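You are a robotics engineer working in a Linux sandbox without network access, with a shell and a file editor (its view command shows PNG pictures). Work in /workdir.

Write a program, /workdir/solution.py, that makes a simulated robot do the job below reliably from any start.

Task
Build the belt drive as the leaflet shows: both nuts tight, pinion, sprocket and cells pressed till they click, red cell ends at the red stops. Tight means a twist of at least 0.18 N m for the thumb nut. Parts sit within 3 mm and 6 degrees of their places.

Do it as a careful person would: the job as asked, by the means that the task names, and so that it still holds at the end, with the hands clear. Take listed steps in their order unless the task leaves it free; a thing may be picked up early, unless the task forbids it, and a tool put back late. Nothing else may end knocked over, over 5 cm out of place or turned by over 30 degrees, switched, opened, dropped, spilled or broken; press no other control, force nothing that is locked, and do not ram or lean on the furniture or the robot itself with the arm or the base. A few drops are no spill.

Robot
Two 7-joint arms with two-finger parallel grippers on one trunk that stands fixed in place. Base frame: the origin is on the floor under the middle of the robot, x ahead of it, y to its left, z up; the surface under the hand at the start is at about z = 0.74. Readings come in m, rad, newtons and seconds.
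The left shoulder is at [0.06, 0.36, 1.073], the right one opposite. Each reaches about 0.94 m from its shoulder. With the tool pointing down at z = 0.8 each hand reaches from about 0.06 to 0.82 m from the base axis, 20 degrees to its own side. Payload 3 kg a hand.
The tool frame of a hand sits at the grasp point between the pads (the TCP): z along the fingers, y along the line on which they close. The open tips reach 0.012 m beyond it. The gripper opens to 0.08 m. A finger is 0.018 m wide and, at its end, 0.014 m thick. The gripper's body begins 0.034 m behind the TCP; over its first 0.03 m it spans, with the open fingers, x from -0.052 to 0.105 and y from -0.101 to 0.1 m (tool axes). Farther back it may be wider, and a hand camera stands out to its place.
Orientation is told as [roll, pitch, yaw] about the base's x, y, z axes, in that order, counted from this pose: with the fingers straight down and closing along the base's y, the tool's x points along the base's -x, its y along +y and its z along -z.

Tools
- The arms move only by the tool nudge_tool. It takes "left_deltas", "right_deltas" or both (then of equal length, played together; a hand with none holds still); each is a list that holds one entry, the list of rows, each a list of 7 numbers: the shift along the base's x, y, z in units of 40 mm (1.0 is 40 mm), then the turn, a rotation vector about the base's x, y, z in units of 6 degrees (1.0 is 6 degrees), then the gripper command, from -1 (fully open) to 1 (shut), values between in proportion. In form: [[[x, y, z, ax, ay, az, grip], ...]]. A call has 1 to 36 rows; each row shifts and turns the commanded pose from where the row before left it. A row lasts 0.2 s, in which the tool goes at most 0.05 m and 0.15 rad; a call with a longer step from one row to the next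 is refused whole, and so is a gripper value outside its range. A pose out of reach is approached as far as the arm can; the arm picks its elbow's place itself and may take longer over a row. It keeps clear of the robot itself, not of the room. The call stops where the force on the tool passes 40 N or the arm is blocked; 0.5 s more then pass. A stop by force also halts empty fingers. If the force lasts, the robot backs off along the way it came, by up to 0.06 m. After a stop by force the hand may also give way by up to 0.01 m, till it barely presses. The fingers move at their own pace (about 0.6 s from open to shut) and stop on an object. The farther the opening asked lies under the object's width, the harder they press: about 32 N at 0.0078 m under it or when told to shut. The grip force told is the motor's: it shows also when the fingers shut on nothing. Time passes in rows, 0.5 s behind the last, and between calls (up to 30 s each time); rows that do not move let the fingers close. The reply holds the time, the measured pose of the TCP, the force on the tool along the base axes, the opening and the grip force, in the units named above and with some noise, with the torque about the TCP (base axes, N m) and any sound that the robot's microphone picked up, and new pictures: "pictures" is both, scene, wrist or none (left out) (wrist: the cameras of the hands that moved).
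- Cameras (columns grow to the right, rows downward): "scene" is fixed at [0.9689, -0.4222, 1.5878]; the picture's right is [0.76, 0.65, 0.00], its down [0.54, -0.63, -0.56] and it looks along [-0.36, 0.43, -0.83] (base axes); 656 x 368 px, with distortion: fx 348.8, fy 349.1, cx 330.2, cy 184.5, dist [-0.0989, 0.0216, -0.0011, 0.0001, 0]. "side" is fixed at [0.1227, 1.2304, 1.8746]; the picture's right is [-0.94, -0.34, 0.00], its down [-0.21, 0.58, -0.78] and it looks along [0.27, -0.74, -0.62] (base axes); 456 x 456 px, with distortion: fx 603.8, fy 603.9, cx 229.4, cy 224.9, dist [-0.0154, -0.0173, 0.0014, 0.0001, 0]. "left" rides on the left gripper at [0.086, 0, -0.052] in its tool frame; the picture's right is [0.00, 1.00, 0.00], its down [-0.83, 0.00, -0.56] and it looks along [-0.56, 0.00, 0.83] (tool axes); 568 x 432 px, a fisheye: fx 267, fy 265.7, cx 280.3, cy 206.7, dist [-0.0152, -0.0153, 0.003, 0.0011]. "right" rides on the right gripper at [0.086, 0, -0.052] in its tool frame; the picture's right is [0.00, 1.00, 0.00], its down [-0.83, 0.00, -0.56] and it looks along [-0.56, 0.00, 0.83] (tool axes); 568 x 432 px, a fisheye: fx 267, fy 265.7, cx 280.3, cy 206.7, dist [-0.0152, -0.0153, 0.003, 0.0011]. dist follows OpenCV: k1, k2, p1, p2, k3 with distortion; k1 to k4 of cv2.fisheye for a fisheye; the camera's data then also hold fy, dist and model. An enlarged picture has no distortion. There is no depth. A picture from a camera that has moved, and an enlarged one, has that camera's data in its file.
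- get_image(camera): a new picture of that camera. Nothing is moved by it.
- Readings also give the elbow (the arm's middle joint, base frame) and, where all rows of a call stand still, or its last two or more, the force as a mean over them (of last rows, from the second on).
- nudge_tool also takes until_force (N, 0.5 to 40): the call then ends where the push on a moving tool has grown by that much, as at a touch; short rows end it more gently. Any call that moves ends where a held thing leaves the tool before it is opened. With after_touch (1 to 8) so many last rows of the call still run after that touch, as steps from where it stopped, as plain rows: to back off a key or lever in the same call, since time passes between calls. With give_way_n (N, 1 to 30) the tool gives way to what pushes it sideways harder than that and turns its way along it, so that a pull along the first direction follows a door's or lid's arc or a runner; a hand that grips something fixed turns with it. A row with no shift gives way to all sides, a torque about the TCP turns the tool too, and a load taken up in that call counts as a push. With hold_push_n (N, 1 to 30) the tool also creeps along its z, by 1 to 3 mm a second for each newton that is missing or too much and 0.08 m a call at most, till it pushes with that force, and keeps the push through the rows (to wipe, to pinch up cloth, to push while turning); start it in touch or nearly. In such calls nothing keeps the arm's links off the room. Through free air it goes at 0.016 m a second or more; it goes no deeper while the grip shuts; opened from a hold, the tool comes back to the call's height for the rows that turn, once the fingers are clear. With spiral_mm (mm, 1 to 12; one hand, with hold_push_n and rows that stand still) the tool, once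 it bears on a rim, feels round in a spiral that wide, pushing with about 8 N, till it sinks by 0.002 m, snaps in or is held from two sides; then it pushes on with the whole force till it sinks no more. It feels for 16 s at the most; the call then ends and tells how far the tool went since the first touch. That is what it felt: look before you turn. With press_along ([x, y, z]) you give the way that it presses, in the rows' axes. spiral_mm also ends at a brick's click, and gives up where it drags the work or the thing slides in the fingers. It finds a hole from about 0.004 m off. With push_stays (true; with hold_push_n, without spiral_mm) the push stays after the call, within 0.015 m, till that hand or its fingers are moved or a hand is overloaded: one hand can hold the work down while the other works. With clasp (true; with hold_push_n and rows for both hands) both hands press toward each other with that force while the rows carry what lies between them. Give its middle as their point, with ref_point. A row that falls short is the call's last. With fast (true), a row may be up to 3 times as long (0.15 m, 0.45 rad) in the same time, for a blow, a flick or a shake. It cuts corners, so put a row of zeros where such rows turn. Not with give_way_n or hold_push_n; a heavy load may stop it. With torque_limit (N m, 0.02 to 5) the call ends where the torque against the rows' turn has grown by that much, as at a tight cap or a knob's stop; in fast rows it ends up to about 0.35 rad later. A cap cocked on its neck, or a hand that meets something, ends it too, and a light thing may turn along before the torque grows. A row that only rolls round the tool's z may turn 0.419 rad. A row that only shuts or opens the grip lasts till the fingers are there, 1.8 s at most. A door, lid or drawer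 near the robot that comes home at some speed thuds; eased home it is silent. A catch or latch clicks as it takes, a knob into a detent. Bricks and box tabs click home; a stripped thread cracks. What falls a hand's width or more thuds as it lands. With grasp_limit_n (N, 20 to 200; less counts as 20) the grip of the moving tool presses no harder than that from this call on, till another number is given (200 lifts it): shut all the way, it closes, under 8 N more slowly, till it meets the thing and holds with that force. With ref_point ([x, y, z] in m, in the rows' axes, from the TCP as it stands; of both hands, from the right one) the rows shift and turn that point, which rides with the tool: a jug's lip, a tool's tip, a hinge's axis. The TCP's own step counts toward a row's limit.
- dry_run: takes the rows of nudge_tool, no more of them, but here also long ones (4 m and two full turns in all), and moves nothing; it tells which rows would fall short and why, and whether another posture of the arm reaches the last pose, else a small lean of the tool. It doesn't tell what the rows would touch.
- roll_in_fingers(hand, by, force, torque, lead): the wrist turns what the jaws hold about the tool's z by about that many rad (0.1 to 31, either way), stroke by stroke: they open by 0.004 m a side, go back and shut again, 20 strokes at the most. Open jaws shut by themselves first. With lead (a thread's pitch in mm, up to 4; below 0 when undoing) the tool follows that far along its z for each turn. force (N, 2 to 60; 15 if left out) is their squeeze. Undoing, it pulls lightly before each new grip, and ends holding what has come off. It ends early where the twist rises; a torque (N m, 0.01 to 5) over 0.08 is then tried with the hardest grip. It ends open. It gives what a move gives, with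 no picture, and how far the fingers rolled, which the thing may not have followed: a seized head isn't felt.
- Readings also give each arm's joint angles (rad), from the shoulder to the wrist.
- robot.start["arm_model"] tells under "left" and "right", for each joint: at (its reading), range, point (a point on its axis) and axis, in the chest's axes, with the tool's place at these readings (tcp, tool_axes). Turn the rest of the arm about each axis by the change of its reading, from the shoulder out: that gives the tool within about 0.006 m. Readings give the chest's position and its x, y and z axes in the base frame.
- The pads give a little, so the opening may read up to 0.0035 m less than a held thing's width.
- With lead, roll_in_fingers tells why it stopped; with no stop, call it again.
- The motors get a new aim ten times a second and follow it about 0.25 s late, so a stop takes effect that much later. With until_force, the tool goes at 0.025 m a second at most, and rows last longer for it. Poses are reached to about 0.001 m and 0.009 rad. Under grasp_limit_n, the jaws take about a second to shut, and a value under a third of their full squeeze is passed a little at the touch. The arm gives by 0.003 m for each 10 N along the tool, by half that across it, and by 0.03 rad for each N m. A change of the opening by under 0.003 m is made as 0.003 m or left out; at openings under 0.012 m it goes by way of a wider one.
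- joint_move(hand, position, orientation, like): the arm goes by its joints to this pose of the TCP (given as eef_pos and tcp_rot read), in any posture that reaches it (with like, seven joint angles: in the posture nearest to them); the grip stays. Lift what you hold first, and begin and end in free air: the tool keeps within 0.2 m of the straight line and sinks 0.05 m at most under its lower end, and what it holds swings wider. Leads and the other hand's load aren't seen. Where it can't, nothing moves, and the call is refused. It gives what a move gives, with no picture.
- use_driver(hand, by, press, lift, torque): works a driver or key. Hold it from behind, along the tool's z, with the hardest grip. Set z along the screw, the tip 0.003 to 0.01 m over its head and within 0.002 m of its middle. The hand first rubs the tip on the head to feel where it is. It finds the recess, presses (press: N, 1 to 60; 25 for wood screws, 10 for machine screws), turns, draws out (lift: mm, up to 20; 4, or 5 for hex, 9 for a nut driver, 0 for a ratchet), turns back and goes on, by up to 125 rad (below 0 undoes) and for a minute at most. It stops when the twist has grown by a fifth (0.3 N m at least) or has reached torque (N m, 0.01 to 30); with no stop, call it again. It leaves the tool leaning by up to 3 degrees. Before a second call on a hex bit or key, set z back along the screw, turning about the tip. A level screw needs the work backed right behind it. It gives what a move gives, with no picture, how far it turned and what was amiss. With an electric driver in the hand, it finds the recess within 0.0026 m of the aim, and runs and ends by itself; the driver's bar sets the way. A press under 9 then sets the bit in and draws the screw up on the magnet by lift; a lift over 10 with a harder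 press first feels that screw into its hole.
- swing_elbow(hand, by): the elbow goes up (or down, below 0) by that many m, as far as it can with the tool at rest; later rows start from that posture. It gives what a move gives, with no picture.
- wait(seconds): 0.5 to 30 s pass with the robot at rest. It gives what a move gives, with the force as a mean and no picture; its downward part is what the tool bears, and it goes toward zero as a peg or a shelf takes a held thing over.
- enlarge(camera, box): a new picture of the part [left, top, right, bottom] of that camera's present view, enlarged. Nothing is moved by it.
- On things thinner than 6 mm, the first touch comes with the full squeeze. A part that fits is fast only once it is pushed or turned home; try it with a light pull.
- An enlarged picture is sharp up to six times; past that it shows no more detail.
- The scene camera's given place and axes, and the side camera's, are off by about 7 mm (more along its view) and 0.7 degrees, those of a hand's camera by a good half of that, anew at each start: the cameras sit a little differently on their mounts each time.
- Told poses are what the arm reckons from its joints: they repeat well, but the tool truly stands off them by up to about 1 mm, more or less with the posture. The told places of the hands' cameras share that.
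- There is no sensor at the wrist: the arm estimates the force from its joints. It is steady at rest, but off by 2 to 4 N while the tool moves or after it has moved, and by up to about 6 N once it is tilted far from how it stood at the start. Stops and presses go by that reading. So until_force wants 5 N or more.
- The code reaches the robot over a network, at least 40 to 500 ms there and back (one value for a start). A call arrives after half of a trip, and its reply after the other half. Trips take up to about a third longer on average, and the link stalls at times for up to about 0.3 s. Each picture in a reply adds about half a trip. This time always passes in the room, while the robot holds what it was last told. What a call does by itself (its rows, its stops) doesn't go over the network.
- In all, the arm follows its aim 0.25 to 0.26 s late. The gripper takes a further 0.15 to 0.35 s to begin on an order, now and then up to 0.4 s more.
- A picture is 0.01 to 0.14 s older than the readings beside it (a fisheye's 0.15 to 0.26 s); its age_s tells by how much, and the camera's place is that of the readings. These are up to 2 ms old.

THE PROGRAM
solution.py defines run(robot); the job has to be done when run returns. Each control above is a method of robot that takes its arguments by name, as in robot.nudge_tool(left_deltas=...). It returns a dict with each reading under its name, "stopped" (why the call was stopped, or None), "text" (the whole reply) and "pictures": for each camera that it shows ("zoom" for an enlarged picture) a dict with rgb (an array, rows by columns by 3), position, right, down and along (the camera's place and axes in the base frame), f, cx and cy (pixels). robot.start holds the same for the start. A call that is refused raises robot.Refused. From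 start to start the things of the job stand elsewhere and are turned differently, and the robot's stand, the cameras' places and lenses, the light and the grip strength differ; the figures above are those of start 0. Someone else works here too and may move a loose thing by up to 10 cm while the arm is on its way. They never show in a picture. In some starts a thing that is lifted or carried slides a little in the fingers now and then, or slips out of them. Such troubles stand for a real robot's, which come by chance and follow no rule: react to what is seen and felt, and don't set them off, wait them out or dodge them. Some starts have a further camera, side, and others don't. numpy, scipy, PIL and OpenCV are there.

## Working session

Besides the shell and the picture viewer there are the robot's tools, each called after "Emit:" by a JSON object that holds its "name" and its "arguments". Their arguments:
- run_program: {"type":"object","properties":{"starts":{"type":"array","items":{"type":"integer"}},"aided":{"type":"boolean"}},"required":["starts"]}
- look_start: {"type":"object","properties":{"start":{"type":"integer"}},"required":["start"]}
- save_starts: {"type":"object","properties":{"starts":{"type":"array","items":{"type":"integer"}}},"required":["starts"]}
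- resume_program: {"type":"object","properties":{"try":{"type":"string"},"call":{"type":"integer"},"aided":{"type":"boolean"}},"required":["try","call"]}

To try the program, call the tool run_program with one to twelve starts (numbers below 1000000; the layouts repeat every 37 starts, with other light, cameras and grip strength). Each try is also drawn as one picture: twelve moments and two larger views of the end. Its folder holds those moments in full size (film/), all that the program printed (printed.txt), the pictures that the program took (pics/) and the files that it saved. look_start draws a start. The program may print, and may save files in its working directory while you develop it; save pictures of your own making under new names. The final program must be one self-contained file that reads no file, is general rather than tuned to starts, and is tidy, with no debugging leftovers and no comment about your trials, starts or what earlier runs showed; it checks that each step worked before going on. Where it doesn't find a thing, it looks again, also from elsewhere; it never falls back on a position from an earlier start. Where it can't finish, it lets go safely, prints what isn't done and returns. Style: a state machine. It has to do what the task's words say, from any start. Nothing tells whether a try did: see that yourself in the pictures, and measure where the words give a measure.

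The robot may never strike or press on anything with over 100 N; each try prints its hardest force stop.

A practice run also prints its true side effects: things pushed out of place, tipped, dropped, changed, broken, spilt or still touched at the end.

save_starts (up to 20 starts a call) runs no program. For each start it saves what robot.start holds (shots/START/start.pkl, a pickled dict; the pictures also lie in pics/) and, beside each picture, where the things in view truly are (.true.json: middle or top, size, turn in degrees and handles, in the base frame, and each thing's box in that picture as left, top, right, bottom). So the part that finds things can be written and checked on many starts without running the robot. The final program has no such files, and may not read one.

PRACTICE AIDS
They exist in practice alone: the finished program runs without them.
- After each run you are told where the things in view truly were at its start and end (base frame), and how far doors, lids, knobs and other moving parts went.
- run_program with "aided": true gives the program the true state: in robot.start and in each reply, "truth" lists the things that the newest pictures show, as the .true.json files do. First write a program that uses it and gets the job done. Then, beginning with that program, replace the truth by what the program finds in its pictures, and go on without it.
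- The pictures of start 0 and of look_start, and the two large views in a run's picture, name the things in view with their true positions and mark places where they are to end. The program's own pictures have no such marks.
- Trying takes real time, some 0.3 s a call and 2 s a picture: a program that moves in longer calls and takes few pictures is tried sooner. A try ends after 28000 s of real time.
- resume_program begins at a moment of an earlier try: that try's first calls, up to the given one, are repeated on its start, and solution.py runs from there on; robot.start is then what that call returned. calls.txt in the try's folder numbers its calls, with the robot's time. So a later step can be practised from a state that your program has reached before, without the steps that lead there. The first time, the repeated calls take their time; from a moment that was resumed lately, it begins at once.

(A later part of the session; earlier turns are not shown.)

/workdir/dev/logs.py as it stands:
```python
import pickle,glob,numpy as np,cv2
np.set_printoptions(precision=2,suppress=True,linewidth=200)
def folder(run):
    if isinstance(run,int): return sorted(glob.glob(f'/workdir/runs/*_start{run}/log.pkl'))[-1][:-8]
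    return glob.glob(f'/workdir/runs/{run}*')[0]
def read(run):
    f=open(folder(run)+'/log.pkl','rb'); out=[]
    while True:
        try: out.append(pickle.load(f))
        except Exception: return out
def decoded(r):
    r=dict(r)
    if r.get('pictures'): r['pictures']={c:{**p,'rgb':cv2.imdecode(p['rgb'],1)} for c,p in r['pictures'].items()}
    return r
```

```bash
cd /workdir; cat src/70_job.py; cat dev/rec.py dev/smoke.py dev/mk.sh
```

```text
# --------------------------------------------------------------------- the state machine

# Places of the left hand, as x and y from the plate's middle, height, pitch and yaw in degrees.
SURVEY = [(-200, 200, 960, 0, 0), (-80, 340, 960, 0, 0), (60, 320, 950, 12, 0), (70, 150, 950, 12, 0), (-90, 100, 970, 0, 0)]
CALIBRATION = [(-90, 100, 970, 0, 0), (20, 60, 900, 0, -75), (-10, 0, 880, -20, 0), (20, 0, 920, 22, 0), (20, -60, 900, 0, 75)]
SECOND_SURVEY = [(-280, 60, 930, 0, 0), (-200, 330, 930, 0, 30), (20, 380, 930, 0, -40), (110, 230, 900, 25, 0),
                 (90, 40, 910, 25, 0), (-20, 60, 920, 0, -70), (-40, 0, 900, -15, 0)]
MOST_ATTEMPTS = 12
NUT_TORQUE, NUT_PITCH = 0.27, 1.0


def vantage(arm, origin, x, y, height, pitch, yaw):
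    """A pose over a point; the right hand's is the mirror image of the left hand's."""
    return pose((origin[0] + x, origin[1] + arm.side * y, height), attitude_of(Y * pitch * DEG, arm.side * yaw * DEG))


class Job:
    """Each state is a method that gives the next one."""

    def __init__(self, robot):
        self.link = Link(robot)
        self.arms = [Arm(self.link, name) for name in ("left", "right")]
        self.bench = self.pilot = None
        self.steps = list(STEPS)
        self.start_step()

    def start_step(self):
        self.attempts, self.searches, self.spoiled = 0, 0, []
        self.plan, self.last_seen, self.clicks_before = Plan(), None, self.link.clicks

    @property
    def step(self):
        return self.steps[0]

    @property
    def arm(self):
        return self.plan.arm

    @property
    def clicked(self):
        return self.link.clicks > self.clicks_before

    def run(self, state):
        while state:
            try:
                state = state()
            except Trouble as trouble:
                print(f"Trouble in '{state.__name__}': {trouble}.")
                state = None if state == self.finish else self.again(self.recover)

    def again(self, state):
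        """Counts a further attempt at the present step."""
        self.attempts += 1
        return state if self.attempts <= MOST_ATTEMPTS else self.finish

    # Finding things

    def find_plate(self):
        for place in ((560, 170, 1020), (620, 230, 1100), (470, 200, 1080)):
            views = []
            for arm in self.arms:
                arm.move(vantage(arm, (0, 0), *place, 0, 0))
                views.append(arm.look())
            plate = rough_plate(views)
            if plate is not None:
                self.bench = Bench(plate)
                self.pilot = Pilot(self.arms, self.bench)
                return self.survey
        print("The work board is not to be seen.")
        return self.finish

    def survey(self):
        """Calibrates both cameras on the plate, and finds the furniture and the parts."""
        bench, plates, views = self.bench, [], {}
        for arm in self.arms:
            origin = bench.plate[:3, 3]
            views[arm] = self.pilot.wide_views(arm, [vantage(arm, origin, *place) for place in SURVEY])
            vantages = [arm.within_reach(vantage(arm, origin, *place)) for place in CALIBRATION]
            fit = calibrate(arm.camera, bench.plate, self.pilot.close_views(arm, vantages, Thing(PLATE, bench.plate).points))
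            bench.plate = fit.pose
            bench.learn_colour(arm.camera, views[arm])
            plates.append(fit.pose)
        difference = inverse(plates[0]) @ plates[1]
        if np.linalg.norm(difference[:3, 3]) > 4:
            raise Trouble("the two cameras disagree about the plate")
        bench.plate = plates[0] @ pose(difference[:3, 3] / 2, turn(rotation_vector(difference[:3, :3]) / 2))
        bench.find_furniture([view for arm in self.arms for view in views[arm][1:3]])
        bench.find_parts([view for arm in self.arms for view in views[arm]])
        bench.surveyed = True
        return self.choose_part

    def search_for_part(self):
        """Looks round the place where the part was last seen, and after that all over the bench."""
        bench, self.searches = self.bench, self.searches + 1
        if self.searches > 4:
            print(f"The {self.step.kind.name} is not to be found.")
            return self.finish
        if self.last_seen is not None:
            spot, self.last_seen = self.last_seen, None
            arm = self.arm or self.arms[0]
            arm.asked_opening = FULL_OPENING
            places = ((-40, 0, 930, 0, 0), (30, 80, 900, 12, 0), (30, -80, 900, 12, 0))
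            views = self.pilot.wide_views(arm, [vantage(arm, spot, *place) for place in places])
        else:
            views, places = [], SURVEY if self.searches % 2 else SECOND_SURVEY
            for arm in self.arms:
                arm.asked_opening = FULL_OPENING
                views += self.pilot.wide_views(arm, [vantage(arm, bench.plate[:3, 3], *place) for place in places])
            bench.parts = [part for part in bench.parts if part.fitted]
        bench.find_parts(views, on_plate=True)
        return self.choose_part

    def lose(self, part):
        self.last_seen = part.middle
        if part in self.bench.parts:
            self.bench.parts.remove(part)
        return self.search_for_part

    # Picking up

    def choose_part(self):
        if not self.steps:
            return self.finish
        parts = [part for part in self.bench.parts if part.kind is self.step.kind and not part.fitted]
        if not parts:
            return self.search_for_part
        plan = plan_for(self.arms, self.bench, parts, self.step, self.spoiled)
        if plan.arm is None:
            print(f"There seems to be no way to take the {self.step.kind.name}.")
            return self.lose(plan.part)
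        self.plan = plan
        return self.inspect

    def inspect(self):
        """Measures the part from just above its grasp, and plans anew."""
        arm, part = self.arm, self.plan.part
        arm.asked_opening = FULL_OPENING
        vantages = self.pilot.vantage_pair(arm, backed_off(self.plan.pick, 30))
        sighting = self.bench.find_again(part, self.pilot.close_views(arm, vantages, part.points))
        if not convincing(part.kind, sighting):
            print(f"The {part.kind.name} is no longer where it was.")
            return self.lose(part)
        self.arm_error, self.searches = -self.bench.put_down(part, sighting.pose), 0
        plan = plan_for([arm], self.bench, [part], self.step, self.spoiled)
        if plan.cost > self.plan.cost + 4 or not near(plan.pick, self.plan.pick, 30, 30 * DEG):
            return self.again(self.choose_part)
        self.plan = plan
        return self.pick_up if plan.shove is None else self.shove

    def shove(self):
        """Pushes a cramped part out into the open."""
        arm, part, start = self.arm, self.plan.part, shifted(self.plan.pick, self.arm_error)
        self.spoiled.append(self.plan.pick)
        arm.set_fingers(self.plan.grasp.width + 1)
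        if not self.pilot.approach(arm, start):
            arm.feel_towards(shifted(start, self.plan.shove), pace=3)
        part.pose = shifted(part.pose, (arm.pose[:3, 3] - start[:3, 3]) * (1, 1, 0))
        arm.move(shifted(arm.pose, 25 * Z - 4 * unit(self.plan.shove)), pace=8)
        return self.again(self.lose(part))

    def pick_up(self):
        arm, part, grasp = self.arm, self.plan.part, self.plan.grasp
        pick = shifted(self.plan.pick, self.arm_error)
        self.spoiled.append(self.plan.pick)
        arm.set_fingers(grasp.opening)
        if self.pilot.approach(arm, backed_off(pick), pick) and arm.miss(pick) > 2.5:
            raise Trouble(f"the hand touched something on its way to the {part.kind.name}")
        if arm.miss(pick) > 0.8:
            arm.move(pick, tolerance=0.8, pace=5)
        arm.set_fingers(0)
        if not grasp.fits(arm.opening):
            raise Trouble(f"the fingers closed to {arm.opening:.1f} mm on the {part.kind.name}")
        self.spoiled.pop()
        self.bench.parts.remove(part)
        miss = (inverse(arm.pose) @ pick)[:3, 3] * (1, 0, 1)
        arm.load = Part(part.shape, shifted(inverse(grasp.tool), miss), part.kind)
        self.was_level = not grasp.skew and min(abs(abs(part.pose[2, 2]) - level) for level in (0, 1)) < 1e-6
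        if arm.feel_towards(shifted(arm.pose, 12 * Z)) and arm.feel_towards(shifted(arm.pose, 5 * Z)):
            raise Trouble(f"the {part.kind.name} does not lift")
        return self.aim

    def held_grasp(self):
        """The grasp as it now is."""
        grasp, load = self.plan.grasp, self.arm.load
        if not grasp.fits(self.arm.opening):
            raise Trouble(f"the {load.kind.name} has left the fingers")
        lean = angle_between(load.pose[:3, 2], -Z) / DEG if math.isfinite(grasp.lean) else math.inf
        return Grasp(inverse(load.pose), grasp.width, lean)

    def set_down(self):
        """Puts the part on a free spot, to take it anew."""
        arm, grasp, relief = self.arm, self.held_grasp(), self.bench.relief()
        choice = choose_stage(arm, relief, arm.load.kind, free_spots(arm, self.bench, relief), grasp)
        if choice.tool is None:
            raise Trouble(f"there is no way to set the {arm.load.kind.name} down")
        if not self.pilot.approach(arm, shifted(choice.tool, 6 * Z)):
            arm.feel_towards(shifted(choice.tool, (choice.lift - 1) * Z), pace=1.5)
        part = self.let_go()
        if part.pose[2, 2] > 0.7:
            part.pose = turned_about(part.middle, swing(part.pose[:3, 2], Z)) @ part.pose
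        part.pose = shifted(part.pose, (self.bench.floor(part.middle) - part.points[:, 2].min()) * Z)
        self.bench.parts.append(part)
        return self.again(self.choose_part)

    def let_go(self):
        """Opens the fingers a little and backs off; gives the part as it was left."""
        arm, tool = self.arm, self.arm.pose
        part, arm.load = Part(arm.load.shape, tool @ arm.load.pose, arm.load.kind), None
        arm.set_fingers(self.plan.grasp.width + SPARE_OPENING)
        arm.move(backed_off(tool), pace=8)
        return part

    # Fitting

    def aim(self):
        """Measures the part in the hand, and its seat from just above it."""
        arm, step, bench, load = self.arm, self.step, self.bench, self.arm.load
        seat = bench.plate @ step.seat
        choice = choose_seat(arm, self.bench.relief(), step, seat, self.held_grasp())
        if choice.tool is None:
            return self.set_down
        around = apply(seat, step.kind.shape.points)
        around = np.vstack([around + offset for offset in (step.guide * Z, 25 * X, -25 * X, 25 * Y, -25 * Y)])
        views, close_ups = [], []
        for place in self.pilot.vantage_pair(arm, shifted(choice.tool, (step.guide - step.rest + 12) * Z)):
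            views += self.pilot.close_views(arm, [place], around)
            close_ups.append(arm.look_closely(apply(arm.pose, load.points), border=8))
        load.pose = find_in_hand(load.kind, load.pose, close_ups, self.was_level).pose
        choice = choose_seat(arm, self.bench.relief(), step, seat, self.held_grasp())
        if choice.tool is None:
            return self.set_down
        self.seat = bench.measure_seat(step, views)
        self.target, self.lift = self.seat @ inverse(seat) @ choice.tool, choice.lift
        return self.insert

    def insert(self):
        """Threads the part on, feeling round for the way in if it stops short."""
        arm, step = self.arm, self.step
        entry, goal = shifted(self.target, (step.guide - step.rest + 4) * Z), shifted(self.target, self.lift * Z)
        self.clicks_before = self.link.clicks
        if not self.pilot.approach(arm, entry):
            arm.move(entry, tolerance=0.3, pace=5)
            threaded = shifted(entry, -min(9, entry[2, 3] - goal[2, 3]) * Z)
            if not arm.feel_towards(threaded, pace=1.2):
                arm.feel_towards(shifted(goal, -0.7 * Z), pace=3)
        self.held_grasp()
        if arm.pose[2, 3] > goal[2, 3] + 2.5:
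            arm.push_down(10, spiral_mm=3)
        if arm.pose[2, 3] > goal[2, 3] + 2.5 and not self.clicked:
            raise Trouble(f"the {step.kind.name} does not go on")
        return self.tighten if step.kind is NUT else self.release

    def release(self):
        if self.step.carrier and not self.clicked:
            self.arm.push_down(20)
        self.let_go()
        return self.press if self.step.clicks and not self.clicked else self.verify

    def press(self):
        """Presses the part home with the fingertips."""
        arm, part = self.arm, Thing(self.step.kind.shape, shifted(self.seat, self.step.rest * Z))
        top = np.array([*part.middle[:2], part.points[:, 2].max()])
        tools = pose(top + (12 - self.step.rest) * Z, self.bench.plate[:3, :3]) @ SPINS @ pose(rotation=POINTING_DOWN)
        if self.step.kind is CELL:
            tools = tools[::len(tools) // 2]
        choice = choose(arm, self.bench.relief(), tools, Grasp(None, 0, 0))
        if choice.tool is None:
            raise Trouble(f"there is no way to press the {self.step.kind.name}")
        touch = shifted(choice.tool, self.step.rest * Z)
        self.pilot.travel(arm, self.pilot.hover(arm, shifted(arm.pose, 15 * Z)))
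        arm.set_fingers(4)
        self.pilot.approach(arm, shifted(touch, 12 * Z), shifted(touch, 2 * Z))
        for force in (20, 28):
            if not self.clicked:
                arm.push_down(force)
        arm.move(shifted(arm.pose, 20 * Z), pace=8)
        return self.verify

    def tighten(self):
        arm, goal = self.arm, shifted(self.target, -self.step.rest * Z)
        for _ in range(8):
            reply = self.link.call("roll_in_fingers", hand=arm.name, by=31, lead=NUT_PITCH, torque=NUT_TORQUE)
            if "stopped:" in reply["text"]:
                break
        tight, height = "torque asked for" in reply["text"], arm.pose[2, 3] - goal[2, 3]
        self.let_go()
        if not tight or height > 2.5:
            raise Trouble("the nut did not run home")
        return self.verify

    def verify(self):
        """Checks in pictures that the part sits on its seat."""
        arm, step = self.arm, self.step
        self.pilot.travel(arm, self.pilot.hover(arm, shifted(arm.pose, 12 * Z)))
        arm.asked_opening = FULL_OPENING
        part = Part(step.kind.shape, self.bench.plate @ step.seat, step.kind)
        vantages = self.pilot.vantage_pair(arm, arm.pose)[::-1]
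        sighting = self.bench.find_on_seat(step, self.seat, self.pilot.close_views(arm, vantages, part.points))
        miss = np.linalg.norm(apply(sighting.pose, part.shape.middle) - apply(self.seat, part.shape.middle))
        lean = angle_between(sighting.pose[:3, 2], self.seat[:3, 2])
        if sighting.score > 0.3 and miss < 2.5 and lean < 5 * DEG:
            print(f"Done: {step.title}.")
            part.fitted = True
            self.bench.parts.append(part)
            self.steps.pop(0)
            self.start_step()
            return self.choose_part
        print(f"The {step.kind.name} is not on its seat.")
        if not convincing(step.kind, sighting):
            return self.again(self.lose(part))
        self.bench.put_down(part, sighting.pose)
        return self.again(self.choose_part)

    # When things go wrong

    def recover(self):
        """Gets the hand clear, and goes on with what it holds or else looks for the part."""
        if self.bench is None or not self.bench.surveyed:
            return self.find_plate
        arm = self.arm
        if arm is None:
            return self.choose_part
        if arm.load and self.plan.grasp.fits(arm.opening):
            self.pilot.fly(arm, self.pilot.hover(arm, shifted(arm.pose, 10 * Z)))
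            return self.aim if self.attempts % 3 else self.set_down
        lost, arm.load = arm.load, None
        arm.set_fingers(max(arm.opening, self.plan.grasp.opening))
        arm.move(backed_off(arm.pose), pace=8)
        if lost:
            return self.lose(Thing(lost.shape, arm.pose @ lost.pose))
        return self.choose_part

    def finish(self):
        """Lets go of anything still held, takes the hands away, and tells what is left undone."""
        for step in self.steps:
            print(f"Not done: {step.title}.")
        if self.arm and self.arm.load:
            self.set_down()
        for arm in self.arms:
            if self.pilot:
                self.pilot.park(arm)
        return None


def run(robot):
    job = Job(robot)
    job.run(job.find_plate)


# ---- development only: record everything
import pickle, time, sys, io, os, glob
class Recorder:
    def __init__(s, robot):
        s.robot, s.start, s.Refused, s.n, s.t0 = robot, robot.start, robot.Refused, 0, time.time()
        s.f = open('log.pkl', 'wb'); s.put('start', {}, robot.start)
    def put(s, name, k, r):
        r = dict(r)
        if r.get('pictures'): r['pictures'] = {c: {**p, 'rgb': cv2.imencode('.jpg', np.asarray(p['rgb']), [cv2.IMWRITE_JPEG_QUALITY, 97, cv2.IMWRITE_JPEG_SAMPLING_FACTOR, cv2.IMWRITE_JPEG_SAMPLING_FACTOR_444])[1]} for c, p in r['pictures'].items()}
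        pickle.dump((name, k, r, time.time() - s.t0, time.process_time()), s.f); s.f.flush()
    def __getattr__(s, name):
        def call(**k):
            r = getattr(s.robot, name)(**k); s.n += 1; s.put(name, k, r); return r
        return call
def _consts():
    d = {'kind:' + k.name: k for k in KIT}; d.update({'shape:' + k.name: k.shape for k in KIT}); d.update({f'step{i}': s for i, s in enumerate(STEPS)})
    d.update(LEAFLET=LEAFLET, BASKET=BASKET_RIM, PLATE=PLATE)
    d.update({'class:' + n: c for n, c in globals().items() if isinstance(c, type) and c.__module__ == __name__})
    return d
def freeze(job):
    names = {id(v): k for k, v in _consts().items()}; names[id(job.link.robot)] = 'robot'
    class P(pickle.Pickler):
        def persistent_id(s, o): return names.get(id(o))
    job.link.readings.pop('pictures', None)
    for a in job.arms: a.picture = {**a.picture, 'rgb': np.broadcast_to(np.uint8(0), np.shape(a.picture['rgb']))[:, :, :0]}
    b = io.BytesIO(); P(b).dump(job); return b.getvalue()
def thaw(data, robot):
    d = _consts(); d['robot'] = robot
    class U(pickle.Unpickler):
        def persistent_load(s, k): return d[k]
    return U(io.BytesIO(data)).load()
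def _f(v): return '(' + ','.join('%.1f' % x for x in np.ravel(v)) + ')'
def _tilt(T): return angle_between(T[:3, 2], Z) / DEG
def _diff(shape, a, b): return _f(apply(a, shape.middle) - apply(b, shape.middle)) + ' rot' + _f(rotation_vector(a[:3, :3] @ b[:3, :3].T) / DEG)
def spy(owner, name, show):
    get = owner.get if isinstance(owner, dict) else lambda n: getattr(owner, n)
    f = get(name)
    def g(*a, **k):
        r = f(*a, **k); t = show(r, *a, **k)
        if t: print('     ', t, flush=True)
        return r
    if isinstance(owner, dict): owner[name] = g
    else: setattr(owner, name, g)
def instrument():
    G = globals()
    spy(Bench, 'find_again', lambda r, b, p, v: 'seen %s %.2f at %s tilt %.1f moved %s' % (p.kind.name, r.score, _f(apply(inverse(b.plate) @ r.pose, p.shape.middle)), _tilt(r.pose), _f(apply(r.pose, p.shape.middle) - p.middle)))
    spy(Bench, 'find_on_seat', lambda r, b, st, seat, v: 'seated? %.2f %s' % (r.score, _diff(st.kind.shape, r.pose, seat)))
    spy(Bench, 'measure_seat', lambda r, b, st, v: 'seat ' + _diff(st.kind.shape, r, b.plate @ st.seat))
    spy(Bench, 'find_parts', lambda r, b, *a, **k: 'missing %s' % [k.name for k in b.missing()])
    spy(G, 'find_in_hand', lambda r, k, e, *a: 'in hand %.2f %s' % (r.score, _diff(k.shape, r.pose, e)))
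    spy(G, 'calibrate', lambda r, *a: 'plate %s %.2f' % (_f(r.pose[:3, 3]), r.support))
    spy(G, 'plan_for', lambda r, *a, **k: r.arm and ('' if r.shove is None else 'SHOVE ' + _f(r.shove) + ' open %d ' % r.grasp.width) + 'plan %s cost %.1f lean %.0f skew %.0f tilt %.0f st %.0f' % (r.arm.name, r.cost, r.grasp.lean, r.grasp.skew / DEG, 180 - _tilt(r.pick), r.arm.posture(r.pick)[0]) or 'no plan')
    spy(Arm, 'feel_towards', lambda r, a, *g, **k: r and 'touch, off by %s' % _f(a.pose[:3, 3] - g[-1][:3, 3]))
    spy(Arm, 'push_down', lambda r, a, f, **k: 'push %s %s z %.1f clicks %d %s' % (f, k, a.pose[2, 3], a.link.clicks, r['stopped'] or ''))
    out = open('states.pkl', 'wb')
    for name in STATES:
        def wrap(f):
            @functools.wraps(f)
            def g(job):
                rec = job.link.robot
                print('[%d] %s t%.0f' % (rec.n, f.__name__, job.link.readings['time_s']), flush=True)
                pickle.dump((rec.n, f.__name__, freeze(job)), out); out.flush()
                return f(job)
            return g
        setattr(Job, name, wrap(getattr(Job, name)))
STATES = [n for n in 'find_plate survey search_for_part choose_part inspect pick_up set_down aim insert release press tighten verify recover finish shove'.split() if hasattr(Job, n)]
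def states(folder):
    f = open(folder + '/states.pkl', 'rb'); out = []
    while True:
        try: out.append(pickle.load(f))
        except Exception: return out
def run(robot):
    rec = Recorder(robot); instrument()
    if RESUME:
        folder, n, name = RESUME[:3]
        data = [d for k, s, d in states(glob.glob('/workdir/runs/' + folder)[0]) if k == n and s == name][-1]
        job = thaw(data, rec); job.link.readings.update(robot.start)
        if len(RESUME) > 3: job.steps = job.steps[:RESUME[3]]
        job.run(getattr(job, name))
    else:
        job = Job(rec); job.run(job.find_plate)
RESUME = None
import sys,os; os.makedirs('/tmp/smoke',exist_ok=True)
from logs import *
import full; from full import *
from full import _f
s=int(sys.argv[1]); L=read(s) if len(sys.argv)<3 else read(sys.argv[2])
class Sim:
    Refused=KeyError
    def __init__(s):
        s.start=decoded(L[0][2]); s.r=dict(s.start); s.job=None; s.t=0; s.minclear=[]
        s.pic={h:decoded(next(r for n,k,r,*_ in L if n=='get_image' and k['camera']==h))['pictures'][h] for h in('left','right')}
        s.zoom=decoded(next(r for n,k,r,*_ in L if n=='enlarge'))['pictures']['zoom']
    def rep(s,**k): s.r['time_s']=s.t; return {**s.r,'stopped':None,'text':'','pictures':{},**k}
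    def get_image(s,camera): return s.rep(pictures={camera:s.pic[camera]})
    def enlarge(s,camera,box): return s.rep(pictures={'zoom':s.zoom})
    def roll_in_fingers(s,hand,**k):
        s.r[hand+'_eef_pos']=np.array(s.r[hand+'_eef_pos'])-(0,0,.0055); return s.rep(text='stopped: torque asked for')
    def nudge_tool(s,**k):
        for h,a in zip(('left','right'),s.job.arms):
            if h+'_deltas' in k:
                rows=np.array(k[h+'_deltas'][0]); assert 1<=len(rows)<=36; s.t+=.2*len(rows)+.8
                for r in rows:
                    assert np.linalg.norm(r[:3])*40<=50 and np.linalg.norm(r[3:6])*6*DEG<=.15 and abs(r[6])<=1,r
                    s.r[h+'_eef_pos']=np.array(s.r[h+'_eef_pos'])+r[:3]*.04
                    s.r[h+'_tcp_rot']=(Rotation.from_rotvec(r[3:6]*6*DEG)*Rotation.from_euler('xyz',s.r[h+'_tcp_rot'])).as_euler('xyz')
                    T=pose(s.r[h+'_eef_pos']*1e3,Rotation.from_euler('xyz',s.r[h+'_tcp_rot']).as_matrix()@POINTING_DOWN); st,be,ro=a.posture(T)
                    if st>718 or abs(ro)>163*DEG: print('!!! reach',_f(T[:3,3]),int(st),int(ro/DEG))
                j=list(s.r[h+'_joint angles']); j[6]=ro+a.roll_middle; s.r[h+'_joint angles']=j
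                s.r[h+'_width']=(1-r[6])*.04 if r[6]<1 else s.job.plan.grasp.width/1e3-.001
        return s.rep(text='heard: snap' if k.get('hold_push_n',0)>15 else '')
def fake(owner,name,f):
    real=owner[name] if isinstance(owner,dict) else getattr(owner,name)
    def g(*a,**k):
        if not done.get(name): real(*a,**k); done[name]=1
        return f(*a,**k)
    owner.__setitem__(name,g) if isinstance(owner,dict) else setattr(owner,name,g)
done={}
Job.lose=lambda j,p:j.choose_part
fake(Bench,'find_again',lambda b,p,v:Sighting(p.pose,.9)); fake(Bench,'find_on_seat',lambda b,st,seat,v:Sighting(seat,.9)); fake(Bench,'measure_seat',lambda b,st,v:b.plate@st.seat)
fake(vars(full),'find_in_hand',lambda k,e,*a:Sighting(e,.9))
os.chdir('/tmp/smoke'); sim=Sim(); rec=Recorder(sim); rec.put=lambda *a:0; instrument(); job=sim.job=Job(rec)
P,F,parts,log=pickle.load(open(f'/tmp/surv{s}.pkl','rb')); b=Bench(P); K={k.name:k for k in KIT}
b.furniture=[Thing(LEAFLET if l else BASKET_RIM,p) for l,p in F]; b.parts=[Part(K[n].shape,p,K[n]) for n,p in parts]; b.surveyed=True
for p in b.parts:
    if p.pose[2,2]>.99: p.pose=turned_about(p.middle,swing(p.pose[:3,2],Z))@p.pose
[b.put_down(p,p.pose) for p in b.parts]; job.bench=b; job.pilot=Pilot(job.arms,b); job.run(job.choose_part); print(sim.t,rec.n,time.process_time())
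#!/bin/bash
# mk.sh [python line appended]
cd /workdir && python3 dev/build.py && cat dev/core.py dev/rec.py > solution.py && echo "$1" >> solution.py && cat dev/core.py dev/rec.py > dev/full.py && python3 -c "import solution" && echo built
```

Emit:
{"name": "run_program", "arguments": {"starts": [2,19,32,0]}}

```text
start 2: the program ran to its end; ended at 1597 s after 823 calls; force stops 0; side effects: none; picture: runs/018_start2/film.png
truly, at the start (base frame, m): can motor middle [0.453, 0.095, 0.762], turned 47.0 degrees; white bush middle [0.727, 0.301, 0.762], turned 155.0 degrees; white gear middle [0.514, -0.23, 0.753], turned 7.0 degrees; yellow bush middle [0.742, 0.074, 0.766], turned 50.0 degrees; yellow gear middle [0.819, -0.186, 0.757], turned 119.0 degrees; blue bush middle [0.772, 0.218, 0.77], turned -110.0 degrees; blue gear middle [0.622, -0.241, 0.77], turned 38.0 degrees; gear bridge middle [0.78, -0.007, 0.761], turned -90.0 degrees; motor pinion middle [0.595, 0.218, 0.762], turned -90.0 degrees; thumb nut middle [0.669, 0.171, 0.756], turned -83.0 degrees; thumb nut middle [0.822, 0.19, 0.756], turned 87.0 degrees; chain sprocket middle [0.545, -0.346, 0.756], turned -169.0 degrees; cell middle [0.72, -0.153, 0.756], turned 90.0 degrees; cell middle [0.719, -0.267, 0.756], turned 57.0 degrees; drive plate middle [0.658, -0.007, 0.792], turned -90.0 degrees; belt drive work board middle [0.68, -0.007, 0.751], turned -90.0 degrees
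truly, at the end (base frame, m): can motor middle [0.685, 0.05, 0.774], turned 128.0 degrees; white bush middle [0.684, 0.018, 0.774], turned 153.0 degrees; white gear middle [0.684, 0.018, 0.795], turned 134.0 degrees; yellow bush middle [0.683, -0.014, 0.778], turned 50.0 degrees; yellow gear middle [0.684, -0.014, 0.803], turned 143.0 degrees; blue bush middle [0.683, -0.05, 0.782], turned -113.0 degrees; blue gear middle [0.683, -0.05, 0.82], turned 59.0 degrees; gear bridge middle [0.684, -0.008, 0.819], turned -91.0 degrees; motor pinion middle [0.685, 0.05, 0.791], turned 169.0 degrees; thumb nut middle [0.684, 0.08, 0.829], turned -103.0 degrees; thumb nut middle [0.578, 0.154, 0.756], turned -172.0 degrees; chain sprocket middle [0.545, -0.346, 0.756], turned -169.0 degrees; cell middle [0.618, -0.046, 0.771], turned -90.0 degrees; cell middle [0.618, 0.03, 0.771], turned -90.0 degrees
 moved (-0.6,0.9,-0.4)
      plan left cost 0.0 lean 0 skew 0 tilt 0 st 515
[666] pick_up t1287
[672] aim t1299
      in hand 0.84 (0.1,-0.0,0.1) rot(-0.0,0.1,0.0)
      seat (-0.7,-1.7,1.4) rot(0.0,0.0,-0.9)
[678] insert t1304
      touch, off by (0.2,0.4,5.6)
      push 10 {'spiral_mm': 3} z 854.6 clicks 3 
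Trouble in 'insert': the thumb nut does not go on.
[689] recover t1334
[691] aim t1337
      in hand 0.85 (-0.1,-0.0,-0.1) rot(0.0,0.1,-0.0)
      seat (-0.2,-1.9,0.5) rot(0.0,0.0,-0.9)
[697] insert t1341
      touch, off by (0.5,0.2,6.7)
      push 10 {'spiral_mm': 3} z 854.4 clicks 3 
Trouble in 'insert': the thumb nut does not go on.
[708] recover t1372
[710] set_down t1375
[718] choose_part t1391
      plan left cost 0.0 lean 0 skew 0 tilt 0 st 480
[718] inspect t1391
      seen thumb nut 0.95 at (-79.3,160.1,-3.6) tilt 0.0 moved (0.4,0.5,0.9)
      plan left cost 0.0 lean 0 skew 0 tilt 0 st 481
[722] pick_up t1394
[730] aim t1407
      in hand 0.85 (0.2,0.0,0.3) rot(-0.0,-0.0,-0.0)
      seat (-0.1,-1.8,0.5) rot(0.0,0.0,-0.4)
[736] insert t1412
      touch, off by (0.2,0.3,7.0)
      push 10 {'spiral_mm': 3} z 854.7 clicks 3 
Trouble in 'insert': the thumb nut does not go on.
[745] recover t1440
[747] aim t1443
      in hand 0.84 (-0.5,0.0,-0.7) rot(-0.0,-0.1,0.0)
      seat (-0.0,-1.9,0.3) rot(0.0,0.0,-0.4)
[753] insert t1447
      touch, off by (-0.1,-0.6,6.9)
      push 10 {'spiral_mm': 3} z 854.3 clicks 3 
Trouble in 'insert': the thumb nut does not go on.
[761] recover t1475
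[763] set_down t1477
[769] choose_part t1490
      plan left cost 0.0 lean 0 skew 0 tilt 0 st 480
[769] inspect t1490
      seen thumb nut 0.89 at (-79.7,159.9,-4.3) tilt 0.0 moved (0.1,-0.2,0.2)
      plan left cost 0.0 lean 0 skew 0 tilt 0 st 480
[773] pick_up t1494
[781] aim t1506
      in hand 0.82 (-0.0,-0.0,-0.0) rot(0.0,0.2,0.0)
      seat (0.1,-1.9,-0.8) rot(0.0,0.0,-0.5)
[787] insert t1511
      touch, off by (0.3,0.4,7.8)
      push 10 {'spiral_mm': 3} z 854.7 clicks 3 
Trouble in 'insert': the thumb nut does not go on.
[795] recover t1538
[797] aim t1541
      in hand 0.81 (-0.1,-0.0,-0.1) rot(0.0,0.1,-0.0)
      seat (-0.2,-1.8,0.5) rot(0.0,0.0,-0.6)
[803] insert t1545
      touch, off by (0.1,-0.1,6.5)
      push 10 {'spiral_mm': 3} z 854.5 clicks 3 
Trouble in 'insert': the thumb nut does not go on.
[814] recover t1576
[816] set_down t1578
[822] finish t1590
Not done: tighten the first nut.
Not done: tighten the second nut.
Not done: press the sprocket on.

start 19: the program ran to its end; ended at 1721 s after 790 calls; force stops 0; side effects: none; picture: runs/018_start19/film.png
truly, at the start (base frame, m): can motor middle [0.62, 0.277, 0.771], turned -96.0 degrees; white bush middle [0.739, 0.409, 0.762], turned 108.0 degrees; white gear middle [0.698, -0.185, 0.761], turned 144.0 degrees; yellow bush middle [0.842, 0.284, 0.757], turned 91.0 degrees; yellow gear middle [0.68, -0.077, 0.765], turned -90.0 degrees; blue bush middle [0.812, 0.202, 0.77], turned -99.0 degrees; blue gear middle [0.538, -0.098, 0.766], turned -52.0 degrees; gear bridge middle [0.78, 0.093, 0.761], turned -90.0 degrees; motor pinion middle [0.595, 0.318, 0.762], turned -90.0 degrees; thumb nut middle [0.802, 0.295, 0.756], turned -170.0 degrees; thumb nut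 middle [0.73, 0.318, 0.756], turned -90.0 degrees; chain sprocket middle [0.576, -0.192, 0.756], turned -104.0 degrees; cell middle [0.802, -0.057, 0.756], turned 71.0 degrees; cell middle [0.822, -0.152, 0.756], turned -5.0 degrees; drive plate middle [0.658, 0.093, 0.792], turned -90.0 degrees; belt drive work board middle [0.68, 0.093, 0.751], turned -90.0 degrees
truly, at the end (base frame, m): can motor middle [0.684, 0.152, 0.774], turned -57.0 degrees; white bush middle [0.683, 0.12, 0.774], turned 100.0 degrees; white gear middle [0.684, 0.119, 0.795], turned -163.0 degrees; yellow bush middle [0.683, 0.087, 0.778], turned 91.0 degrees; yellow gear middle [0.683, 0.087, 0.803], turned -89.0 degrees; blue bush middle [0.683, 0.052, 0.782], turned -100.0 degrees; blue gear middle [0.683, 0.052, 0.82], turned -46.0 degrees; gear bridge middle [0.683, 0.093, 0.819], turned -90.0 degrees; motor pinion middle [0.684, 0.152, 0.791], turned 163.0 degrees; thumb nut middle [0.579, 0.251, 0.756], turned 135.0 degrees; thumb nut middle [0.683, 0.181, 0.829], turned -175.0 degrees; chain sprocket middle [0.576, -0.192, 0.756], turned -104.0 degrees; cell middle [0.617, 0.131, 0.771], turned -90.0 degrees; cell middle [0.617, 0.055, 0.771], turned -90.0 degrees
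rt': the thumb nut does not go on.
[630] recover t1450
[632] aim t1452
      in hand 0.86 (-0.6,-0.0,-2.1) rot(-0.2,-0.0,-0.0)
      seat (-1.1,0.8,-1.1) rot(0.0,0.0,0.0)
[638] insert t1455
      touch, off by (-0.6,0.6,8.6)
      push 10 {'spiral_mm': 3} z 852.3 clicks 3 
Trouble in 'insert': the thumb nut does not go on.
[648] recover t1482
[650] aim t1484
      in hand 0.85 (-0.1,-0.0,-0.2) rot(0.0,0.0,-0.0)
      seat (-1.6,0.7,-0.5) rot(0.0,0.0,0.0)
[656] insert t1487
      touch, off by (0.5,-0.3,8.2)
      push 10 {'spiral_mm': 3} z 852.0 clicks 3 
Trouble in 'insert': the thumb nut does not go on.
[667] recover t1516
[669] set_down t1518
      touch, off by (-0.1,-0.2,4.1)
[677] choose_part t1531
      plan left cost 0.1 lean 0 skew 0 tilt 0 st 452
[677] inspect t1531
      seen thumb nut 0.96 at (-79.9,160.4,-3.6) tilt 0.0 moved (0.1,0.6,0.9)
      plan left cost 0.1 lean 0 skew 0 tilt 0 st 452
[681] pick_up t1535
[693] aim t1549
      in hand 0.85 (0.0,-1.1,0.1) rot(-0.0,0.1,-0.0)
      seat (-1.6,2.1,1.3) rot(0.0,0.0,-0.0)
[699] insert t1554
      touch, off by (0.0,-0.2,6.2)
      push 10 {'spiral_mm': 3} z 854.1 clicks 3 
Trouble in 'insert': the thumb nut does not go on.
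[710] recover t1582
[712] aim t1584
      in hand 0.85 (-0.4,-0.0,-0.6) rot(0.0,0.1,-0.0)
      seat (-0.5,2.7,0.5) rot(0.0,0.0,-0.0)
[718] insert t1587
      touch, off by (-0.3,-0.0,6.6)
      push 10 {'spiral_mm': 3} z 853.3 clicks 3 
Trouble in 'insert': the thumb nut does not go on.
[729] recover t1616
[731] set_down t1618
[740] choose_part t1630
      plan left cost 0.1 lean 0 skew 0 tilt 0 st 452
[740] inspect t1630
      seen thumb nut 0.84 at (-80.4,160.8,-5.1) tilt 0.0 moved (-0.5,0.4,-0.6)
      plan left cost 0.1 lean 0 skew 0 tilt 0 st 451
[744] pick_up t1634
[750] aim t1643
      in hand 0.85 (-0.5,-1.1,-0.8) rot(-0.1,0.1,-0.0)
      seat (-1.2,1.9,0.1) rot(0.0,0.0,-0.2)
[756] insert t1647
      touch, off by (-0.4,-0.7,7.0)
      push 10 {'spiral_mm': 3} z 852.6 clicks 3 
Trouble in 'insert': the thumb nut does not go on.
[766] recover t1675
[768] aim t1677
      in hand 0.84 (-0.3,0.0,-0.5) rot(0.0,0.1,-0.0)
      seat (-1.0,2.8,0.5) rot(0.0,0.0,-0.0)
[774] insert t1680
      touch, off by (-0.3,0.0,6.2)
      push 10 {'spiral_mm': 3} z 852.5 clicks 3 
Trouble in 'insert': the thumb nut does not go on.
[782] recover t1706
[784] set_down t1708
[789] finish t1716
Not done: tighten the first nut.
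Not done: tighten the second nut.
Not done: press the sprocket on.

start 32: the program ran to its end; ended at 909 s after 557 calls; force stops 0; side effects: none; picture: runs/018_start32/film.png
truly, at the start (base frame, m): can motor middle [0.516, 0.173, 0.762], turned 82.0 degrees; white bush middle [0.728, 0.398, 0.753], turned -69.0 degrees; white gear middle [0.67, -0.24, 0.761], turned 144.0 degrees; yellow bush middle [0.835, 0.202, 0.757], turned 151.0 degrees; yellow gear middle [0.813, -0.122, 0.757], turned -168.0 degrees; blue bush middle [0.841, 0.095, 0.761], turned -145.0 degrees; blue gear middle [0.607, -0.161, 0.77], turned -5.0 degrees; gear bridge middle [0.78, 0.043, 0.761], turned -90.0 degrees; motor pinion middle [0.595, 0.268, 0.762], turned -90.0 degrees; thumb nut middle [0.838, 0.155, 0.747], turned -44.0 degrees; thumb nut middle [0.773, 0.228, 0.756], turned 176.0 degrees; chain sprocket middle [0.572, -0.303, 0.754], turned 90.0 degrees; cell middle [0.73, -0.152, 0.756], turned 140.0 degrees; cell middle [0.797, -0.219, 0.756], turned -49.0 degrees; blue t-shirt middle [0.782, -0.437, 0.775], its own corners (two of the hem, then the upper outer ends) [[0.705, -0.444, 0.745], [0.777, -0.435, 0.745], [0.833, -0.538, 0.745], [0.728, -0.362, 0.745]], the middle of its top edge [0.868, -0.461, 0.749], 20% lying open; laundry basket middle [0.78, -0.45, 0.78], turned -90.0 degrees
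truly, at the end (base frame, m): can motor middle [0.685, 0.102, 0.774], turned 151.0 degrees; white bush middle [0.685, 0.07, 0.774], turned -70.0 degrees; white gear middle [0.685, 0.07, 0.795], turned -111.0 degrees; yellow bush middle [0.684, 0.038, 0.778], turned 151.0 degrees; yellow gear middle [0.685, 0.038, 0.803], turned -149.0 degrees; blue bush middle [0.684, 0.002, 0.782], turned -146.0 degrees; blue gear middle [0.685, 0.002, 0.82], turned -107.0 degrees; gear bridge middle [0.78, 0.043, 0.761], turned -90.0 degrees; motor pinion middle [0.685, 0.102, 0.791], turned -31.0 degrees; thumb nut middle [0.838, 0.155, 0.747], turned -44.0 degrees; thumb nut middle [0.773, 0.229, 0.756], turned 176.0 degrees; chain sprocket middle [0.572, -0.303, 0.754], turned 90.0 degrees; cell middle [0.619, 0.082, 0.771], turned -90.0 degrees; cell middle [0.619, 0.006, 0.771], turned -90.0 degrees
  seen bridge 0.91 at (122.1,1.5,0.7) tilt 0.0 moved (0.5,1.8,-0.5)
      plan left cost 7.7 lean -10 skew 0 tilt 12 st 698
[476] pick_up t791
Trouble in 'pick_up': the left arm did not reach its goal.
[486] recover t807
[488] choose_part t810
      plan left cost 7.7 lean 40 skew 0 tilt 40 st 663
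[488] inspect t810
      seen bridge 0.94 at (121.4,1.3,0.5) tilt 0.0 moved (-0.7,-0.2,-0.0)
      plan left cost 6.5 lean 10 skew 0 tilt 12 st 696
[492] choose_part t822
      plan left cost 6.5 lean 10 skew 0 tilt 12 st 696
[492] inspect t822
Trouble in 'inspect': the left arm did not reach its goal.
[496] recover t829
[498] choose_part t831
      plan left cost 5.5 lean 10 skew 0 tilt 12 st 696
[498] inspect t831
Trouble in 'inspect': the left arm did not reach its goal.
[502] recover t836
[504] choose_part t839
      plan left cost 5.5 lean 10 skew 0 tilt 12 st 696
[504] inspect t839
Trouble in 'inspect': the left arm did not reach its goal.
[508] recover t844
[510] choose_part t846
      plan left cost 6.5 lean 10 skew 0 tilt 12 st 696
[510] inspect t846
Trouble in 'inspect': the left arm did not reach its goal.
[514] recover t851
[516] choose_part t854
      plan left cost 6.5 lean 10 skew 0 tilt 12 st 696
[516] inspect t854
Trouble in 'inspect': the left arm did not reach its goal.
[520] recover t859
[522] choose_part t862
      plan left cost 6.5 lean 10 skew 0 tilt 12 st 696
[522] inspect t862
Trouble in 'inspect': the left arm did not reach its goal.
[526] recover t867
[528] choose_part t869
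      plan left cost 6.5 lean 10 skew 0 tilt 12 st 696
[528] inspect t869
Trouble in 'inspect': the left arm did not reach its goal.
[532] recover t874
[534] choose_part t877
      plan left cost 6.5 lean 10 skew 0 tilt 12 st 696
[534] inspect t877
Trouble in 'inspect': the left arm did not reach its goal.
[538] recover t882
[540] choose_part t884
      plan left cost 6.5 lean 10 skew 0 tilt 12 st 696
[540] inspect t884
Trouble in 'inspect': the left arm did not reach its goal.
[544] recover t889
[546] choose_part t892
      plan left cost 6.5 lean 10 skew 0 tilt 12 st 696
[546] inspect t892
Trouble in 'inspect': the left arm did not reach its goal.
[550] recover t897
[552] choose_part t900
      plan left cost 6.5 lean 10 skew 0 tilt 12 st 696
[552] inspect t900
Trouble in 'inspect': the left arm did not reach its goal.
[556] finish t904
Not done: put the bridge on.
Not done: tighten the first nut.
Not done: tighten the second nut.
Not done: press the sprocket on.

start 0: the program ran to its end; ended at 1514 s after 766 calls; force stops 0; side effects: none; picture: runs/018_start0/film.png
truly, at the start (base frame, m): can motor middle [0.558, 0.167, 0.771], turned 162.0 degrees; white bush middle [0.649, 0.286, 0.762], turned 85.0 degrees; white gear middle [0.701, -0.258, 0.757], turned -87.0 degrees; yellow bush middle [0.736, 0.08, 0.766], turned -179.0 degrees; yellow gear middle [0.799, -0.095, 0.757], turned -116.0 degrees; blue bush middle [0.773, 0.218, 0.77], turned -54.0 degrees; blue gear middle [0.518, -0.183, 0.763], turned -2.0 degrees; gear bridge middle [0.78, 0.043, 0.761], turned -90.0 degrees; motor pinion middle [0.595, 0.268, 0.762], turned -90.0 degrees; thumb nut middle [0.696, 0.224, 0.756], turned -13.0 degrees; thumb nut middle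 [0.769, 0.262, 0.756], turned 117.0 degrees; chain sprocket middle [0.564, -0.275, 0.756], turned -89.0 degrees; cell middle [0.877, -0.18, 0.747], turned 83.0 degrees; cell middle [0.82, -0.283, 0.756], turned 29.0 degrees; drive plate middle [0.658, 0.043, 0.792], turned -90.0 degrees; belt drive work board middle [0.68, 0.043, 0.751], turned -90.0 degrees
truly, at the end (base frame, m): can motor middle [0.684, 0.101, 0.774], turned -155.0 degrees; white bush middle [0.684, 0.069, 0.774], turned 85.0 degrees; white gear middle [0.684, 0.069, 0.795], turned -86.0 degrees; yellow bush middle [0.684, 0.037, 0.778], turned -179.0 degrees; yellow gear middle [0.684, 0.037, 0.803], turned -51.0 degrees; blue bush middle [0.684, 0.001, 0.782], turned -54.0 degrees; blue gear middle [0.684, 0.0, 0.82], turned 63.0 degrees; gear bridge middle [0.684, 0.043, 0.819], turned -90.0 degrees; motor pinion middle [0.684, 0.101, 0.791], turned -45.0 degrees; thumb nut middle [0.578, 0.224, 0.756], turned 0.0 degrees; thumb nut middle [0.684, 0.131, 0.829], turned 96.0 degrees; chain sprocket middle [0.564, -0.275, 0.756], turned -89.0 degrees; cell middle [0.618, 0.081, 0.771], turned -90.0 degrees; cell middle [0.618, 0.005, 0.771], turned -90.0 degrees
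ilt 0 st 459
[599] pick_up t1191
[605] aim t1202
      in hand 0.84 (0.2,0.1,0.2) rot(0.1,-0.0,0.0)
      seat (-1.0,0.2,0.8) rot(0.0,0.0,0.3)
[611] insert t1207
      touch, off by (-0.7,-0.6,7.5)
      push 10 {'spiral_mm': 3} z 854.9 clicks 3 
Trouble in 'insert': the thumb nut does not go on.
[622] recover t1238
[624] aim t1241
      in hand 0.84 (-0.1,0.0,-0.1) rot(0.0,0.0,0.0)
      seat (-1.1,0.0,1.4) rot(0.0,0.0,0.2)
[630] insert t1245
      touch, off by (0.4,-0.1,6.6)
      push 10 {'spiral_mm': 3} z 854.7 clicks 3 
Trouble in 'insert': the thumb nut does not go on.
[641] recover t1276
[643] set_down t1278
      touch, off by (-0.1,0.3,1.8)
[651] choose_part t1295
      plan left cost 0.1 lean 0 skew 0 tilt 0 st 459
[651] inspect t1295
      seen thumb nut 0.97 at (-80.0,179.9,-2.8) tilt 0.0 moved (0.0,-0.4,1.7)
      plan left cost 0.1 lean 0 skew 0 tilt 0 st 459
[655] pick_up t1299
[664] aim t1312
      in hand 0.87 (0.3,0.2,0.4) rot(0.0,0.2,0.0)
      seat (-0.4,-0.4,-0.5) rot(0.0,0.0,0.0)
[670] insert t1318
      touch, off by (-0.1,-0.7,8.8)
      push 10 {'spiral_mm': 3} z 854.9 clicks 3 
Trouble in 'insert': the thumb nut does not go on.
[678] recover t1346
[680] aim t1348
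      in hand 0.87 (-0.1,0.0,-0.1) rot(-0.0,0.1,0.0)
      seat (-0.4,-0.3,-0.2) rot(0.0,0.0,0.2)
[686] insert t1352
      touch, off by (0.7,0.6,8.3)
      push 10 {'spiral_mm': 3} z 854.6 clicks 3 
Trouble in 'insert': the thumb nut does not go on.
[697] recover t1383
[699] set_down t1385
[705] choose_part t1400
      plan left cost 0.1 lean 0 skew 0 tilt 0 st 460
[705] inspect t1400
      seen thumb nut 0.90 at (-79.2,179.7,-3.3) tilt 0.0 moved (-0.2,-0.0,1.2)
      plan left cost 0.1 lean 0 skew 0 tilt 0 st 460
[709] pick_up t1405
[720] aim t1420
      in hand 0.86 (0.1,0.2,0.1) rot(-0.0,0.1,0.0)
      seat (-0.3,-0.5,0.6) rot(0.0,0.0,0.1)
[726] insert t1426
      touch, off by (-0.5,-0.2,7.4)
      push 10 {'spiral_mm': 3} z 854.3 clicks 3 
Trouble in 'insert': the thumb nut does not go on.
[737] recover t1457
[739] aim t1459
      in hand 0.86 (-0.1,-0.0,-0.2) rot(0.0,-0.1,-0.0)
      seat (-0.2,-0.6,0.4) rot(0.0,0.0,0.2)
[745] insert t1463
      touch, off by (0.3,-0.7,7.4)
      push 10 {'spiral_mm': 3} z 854.2 clicks 3 
Trouble in 'insert': the thumb nut does not go on.
[756] recover t1494
[758] set_down t1497
      touch, off by (-0.2,0.4,1.9)
[765] finish t1508
Not done: tighten the first nut.
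Not done: tighten the second nut.
Not done: press the sprocket on.
```

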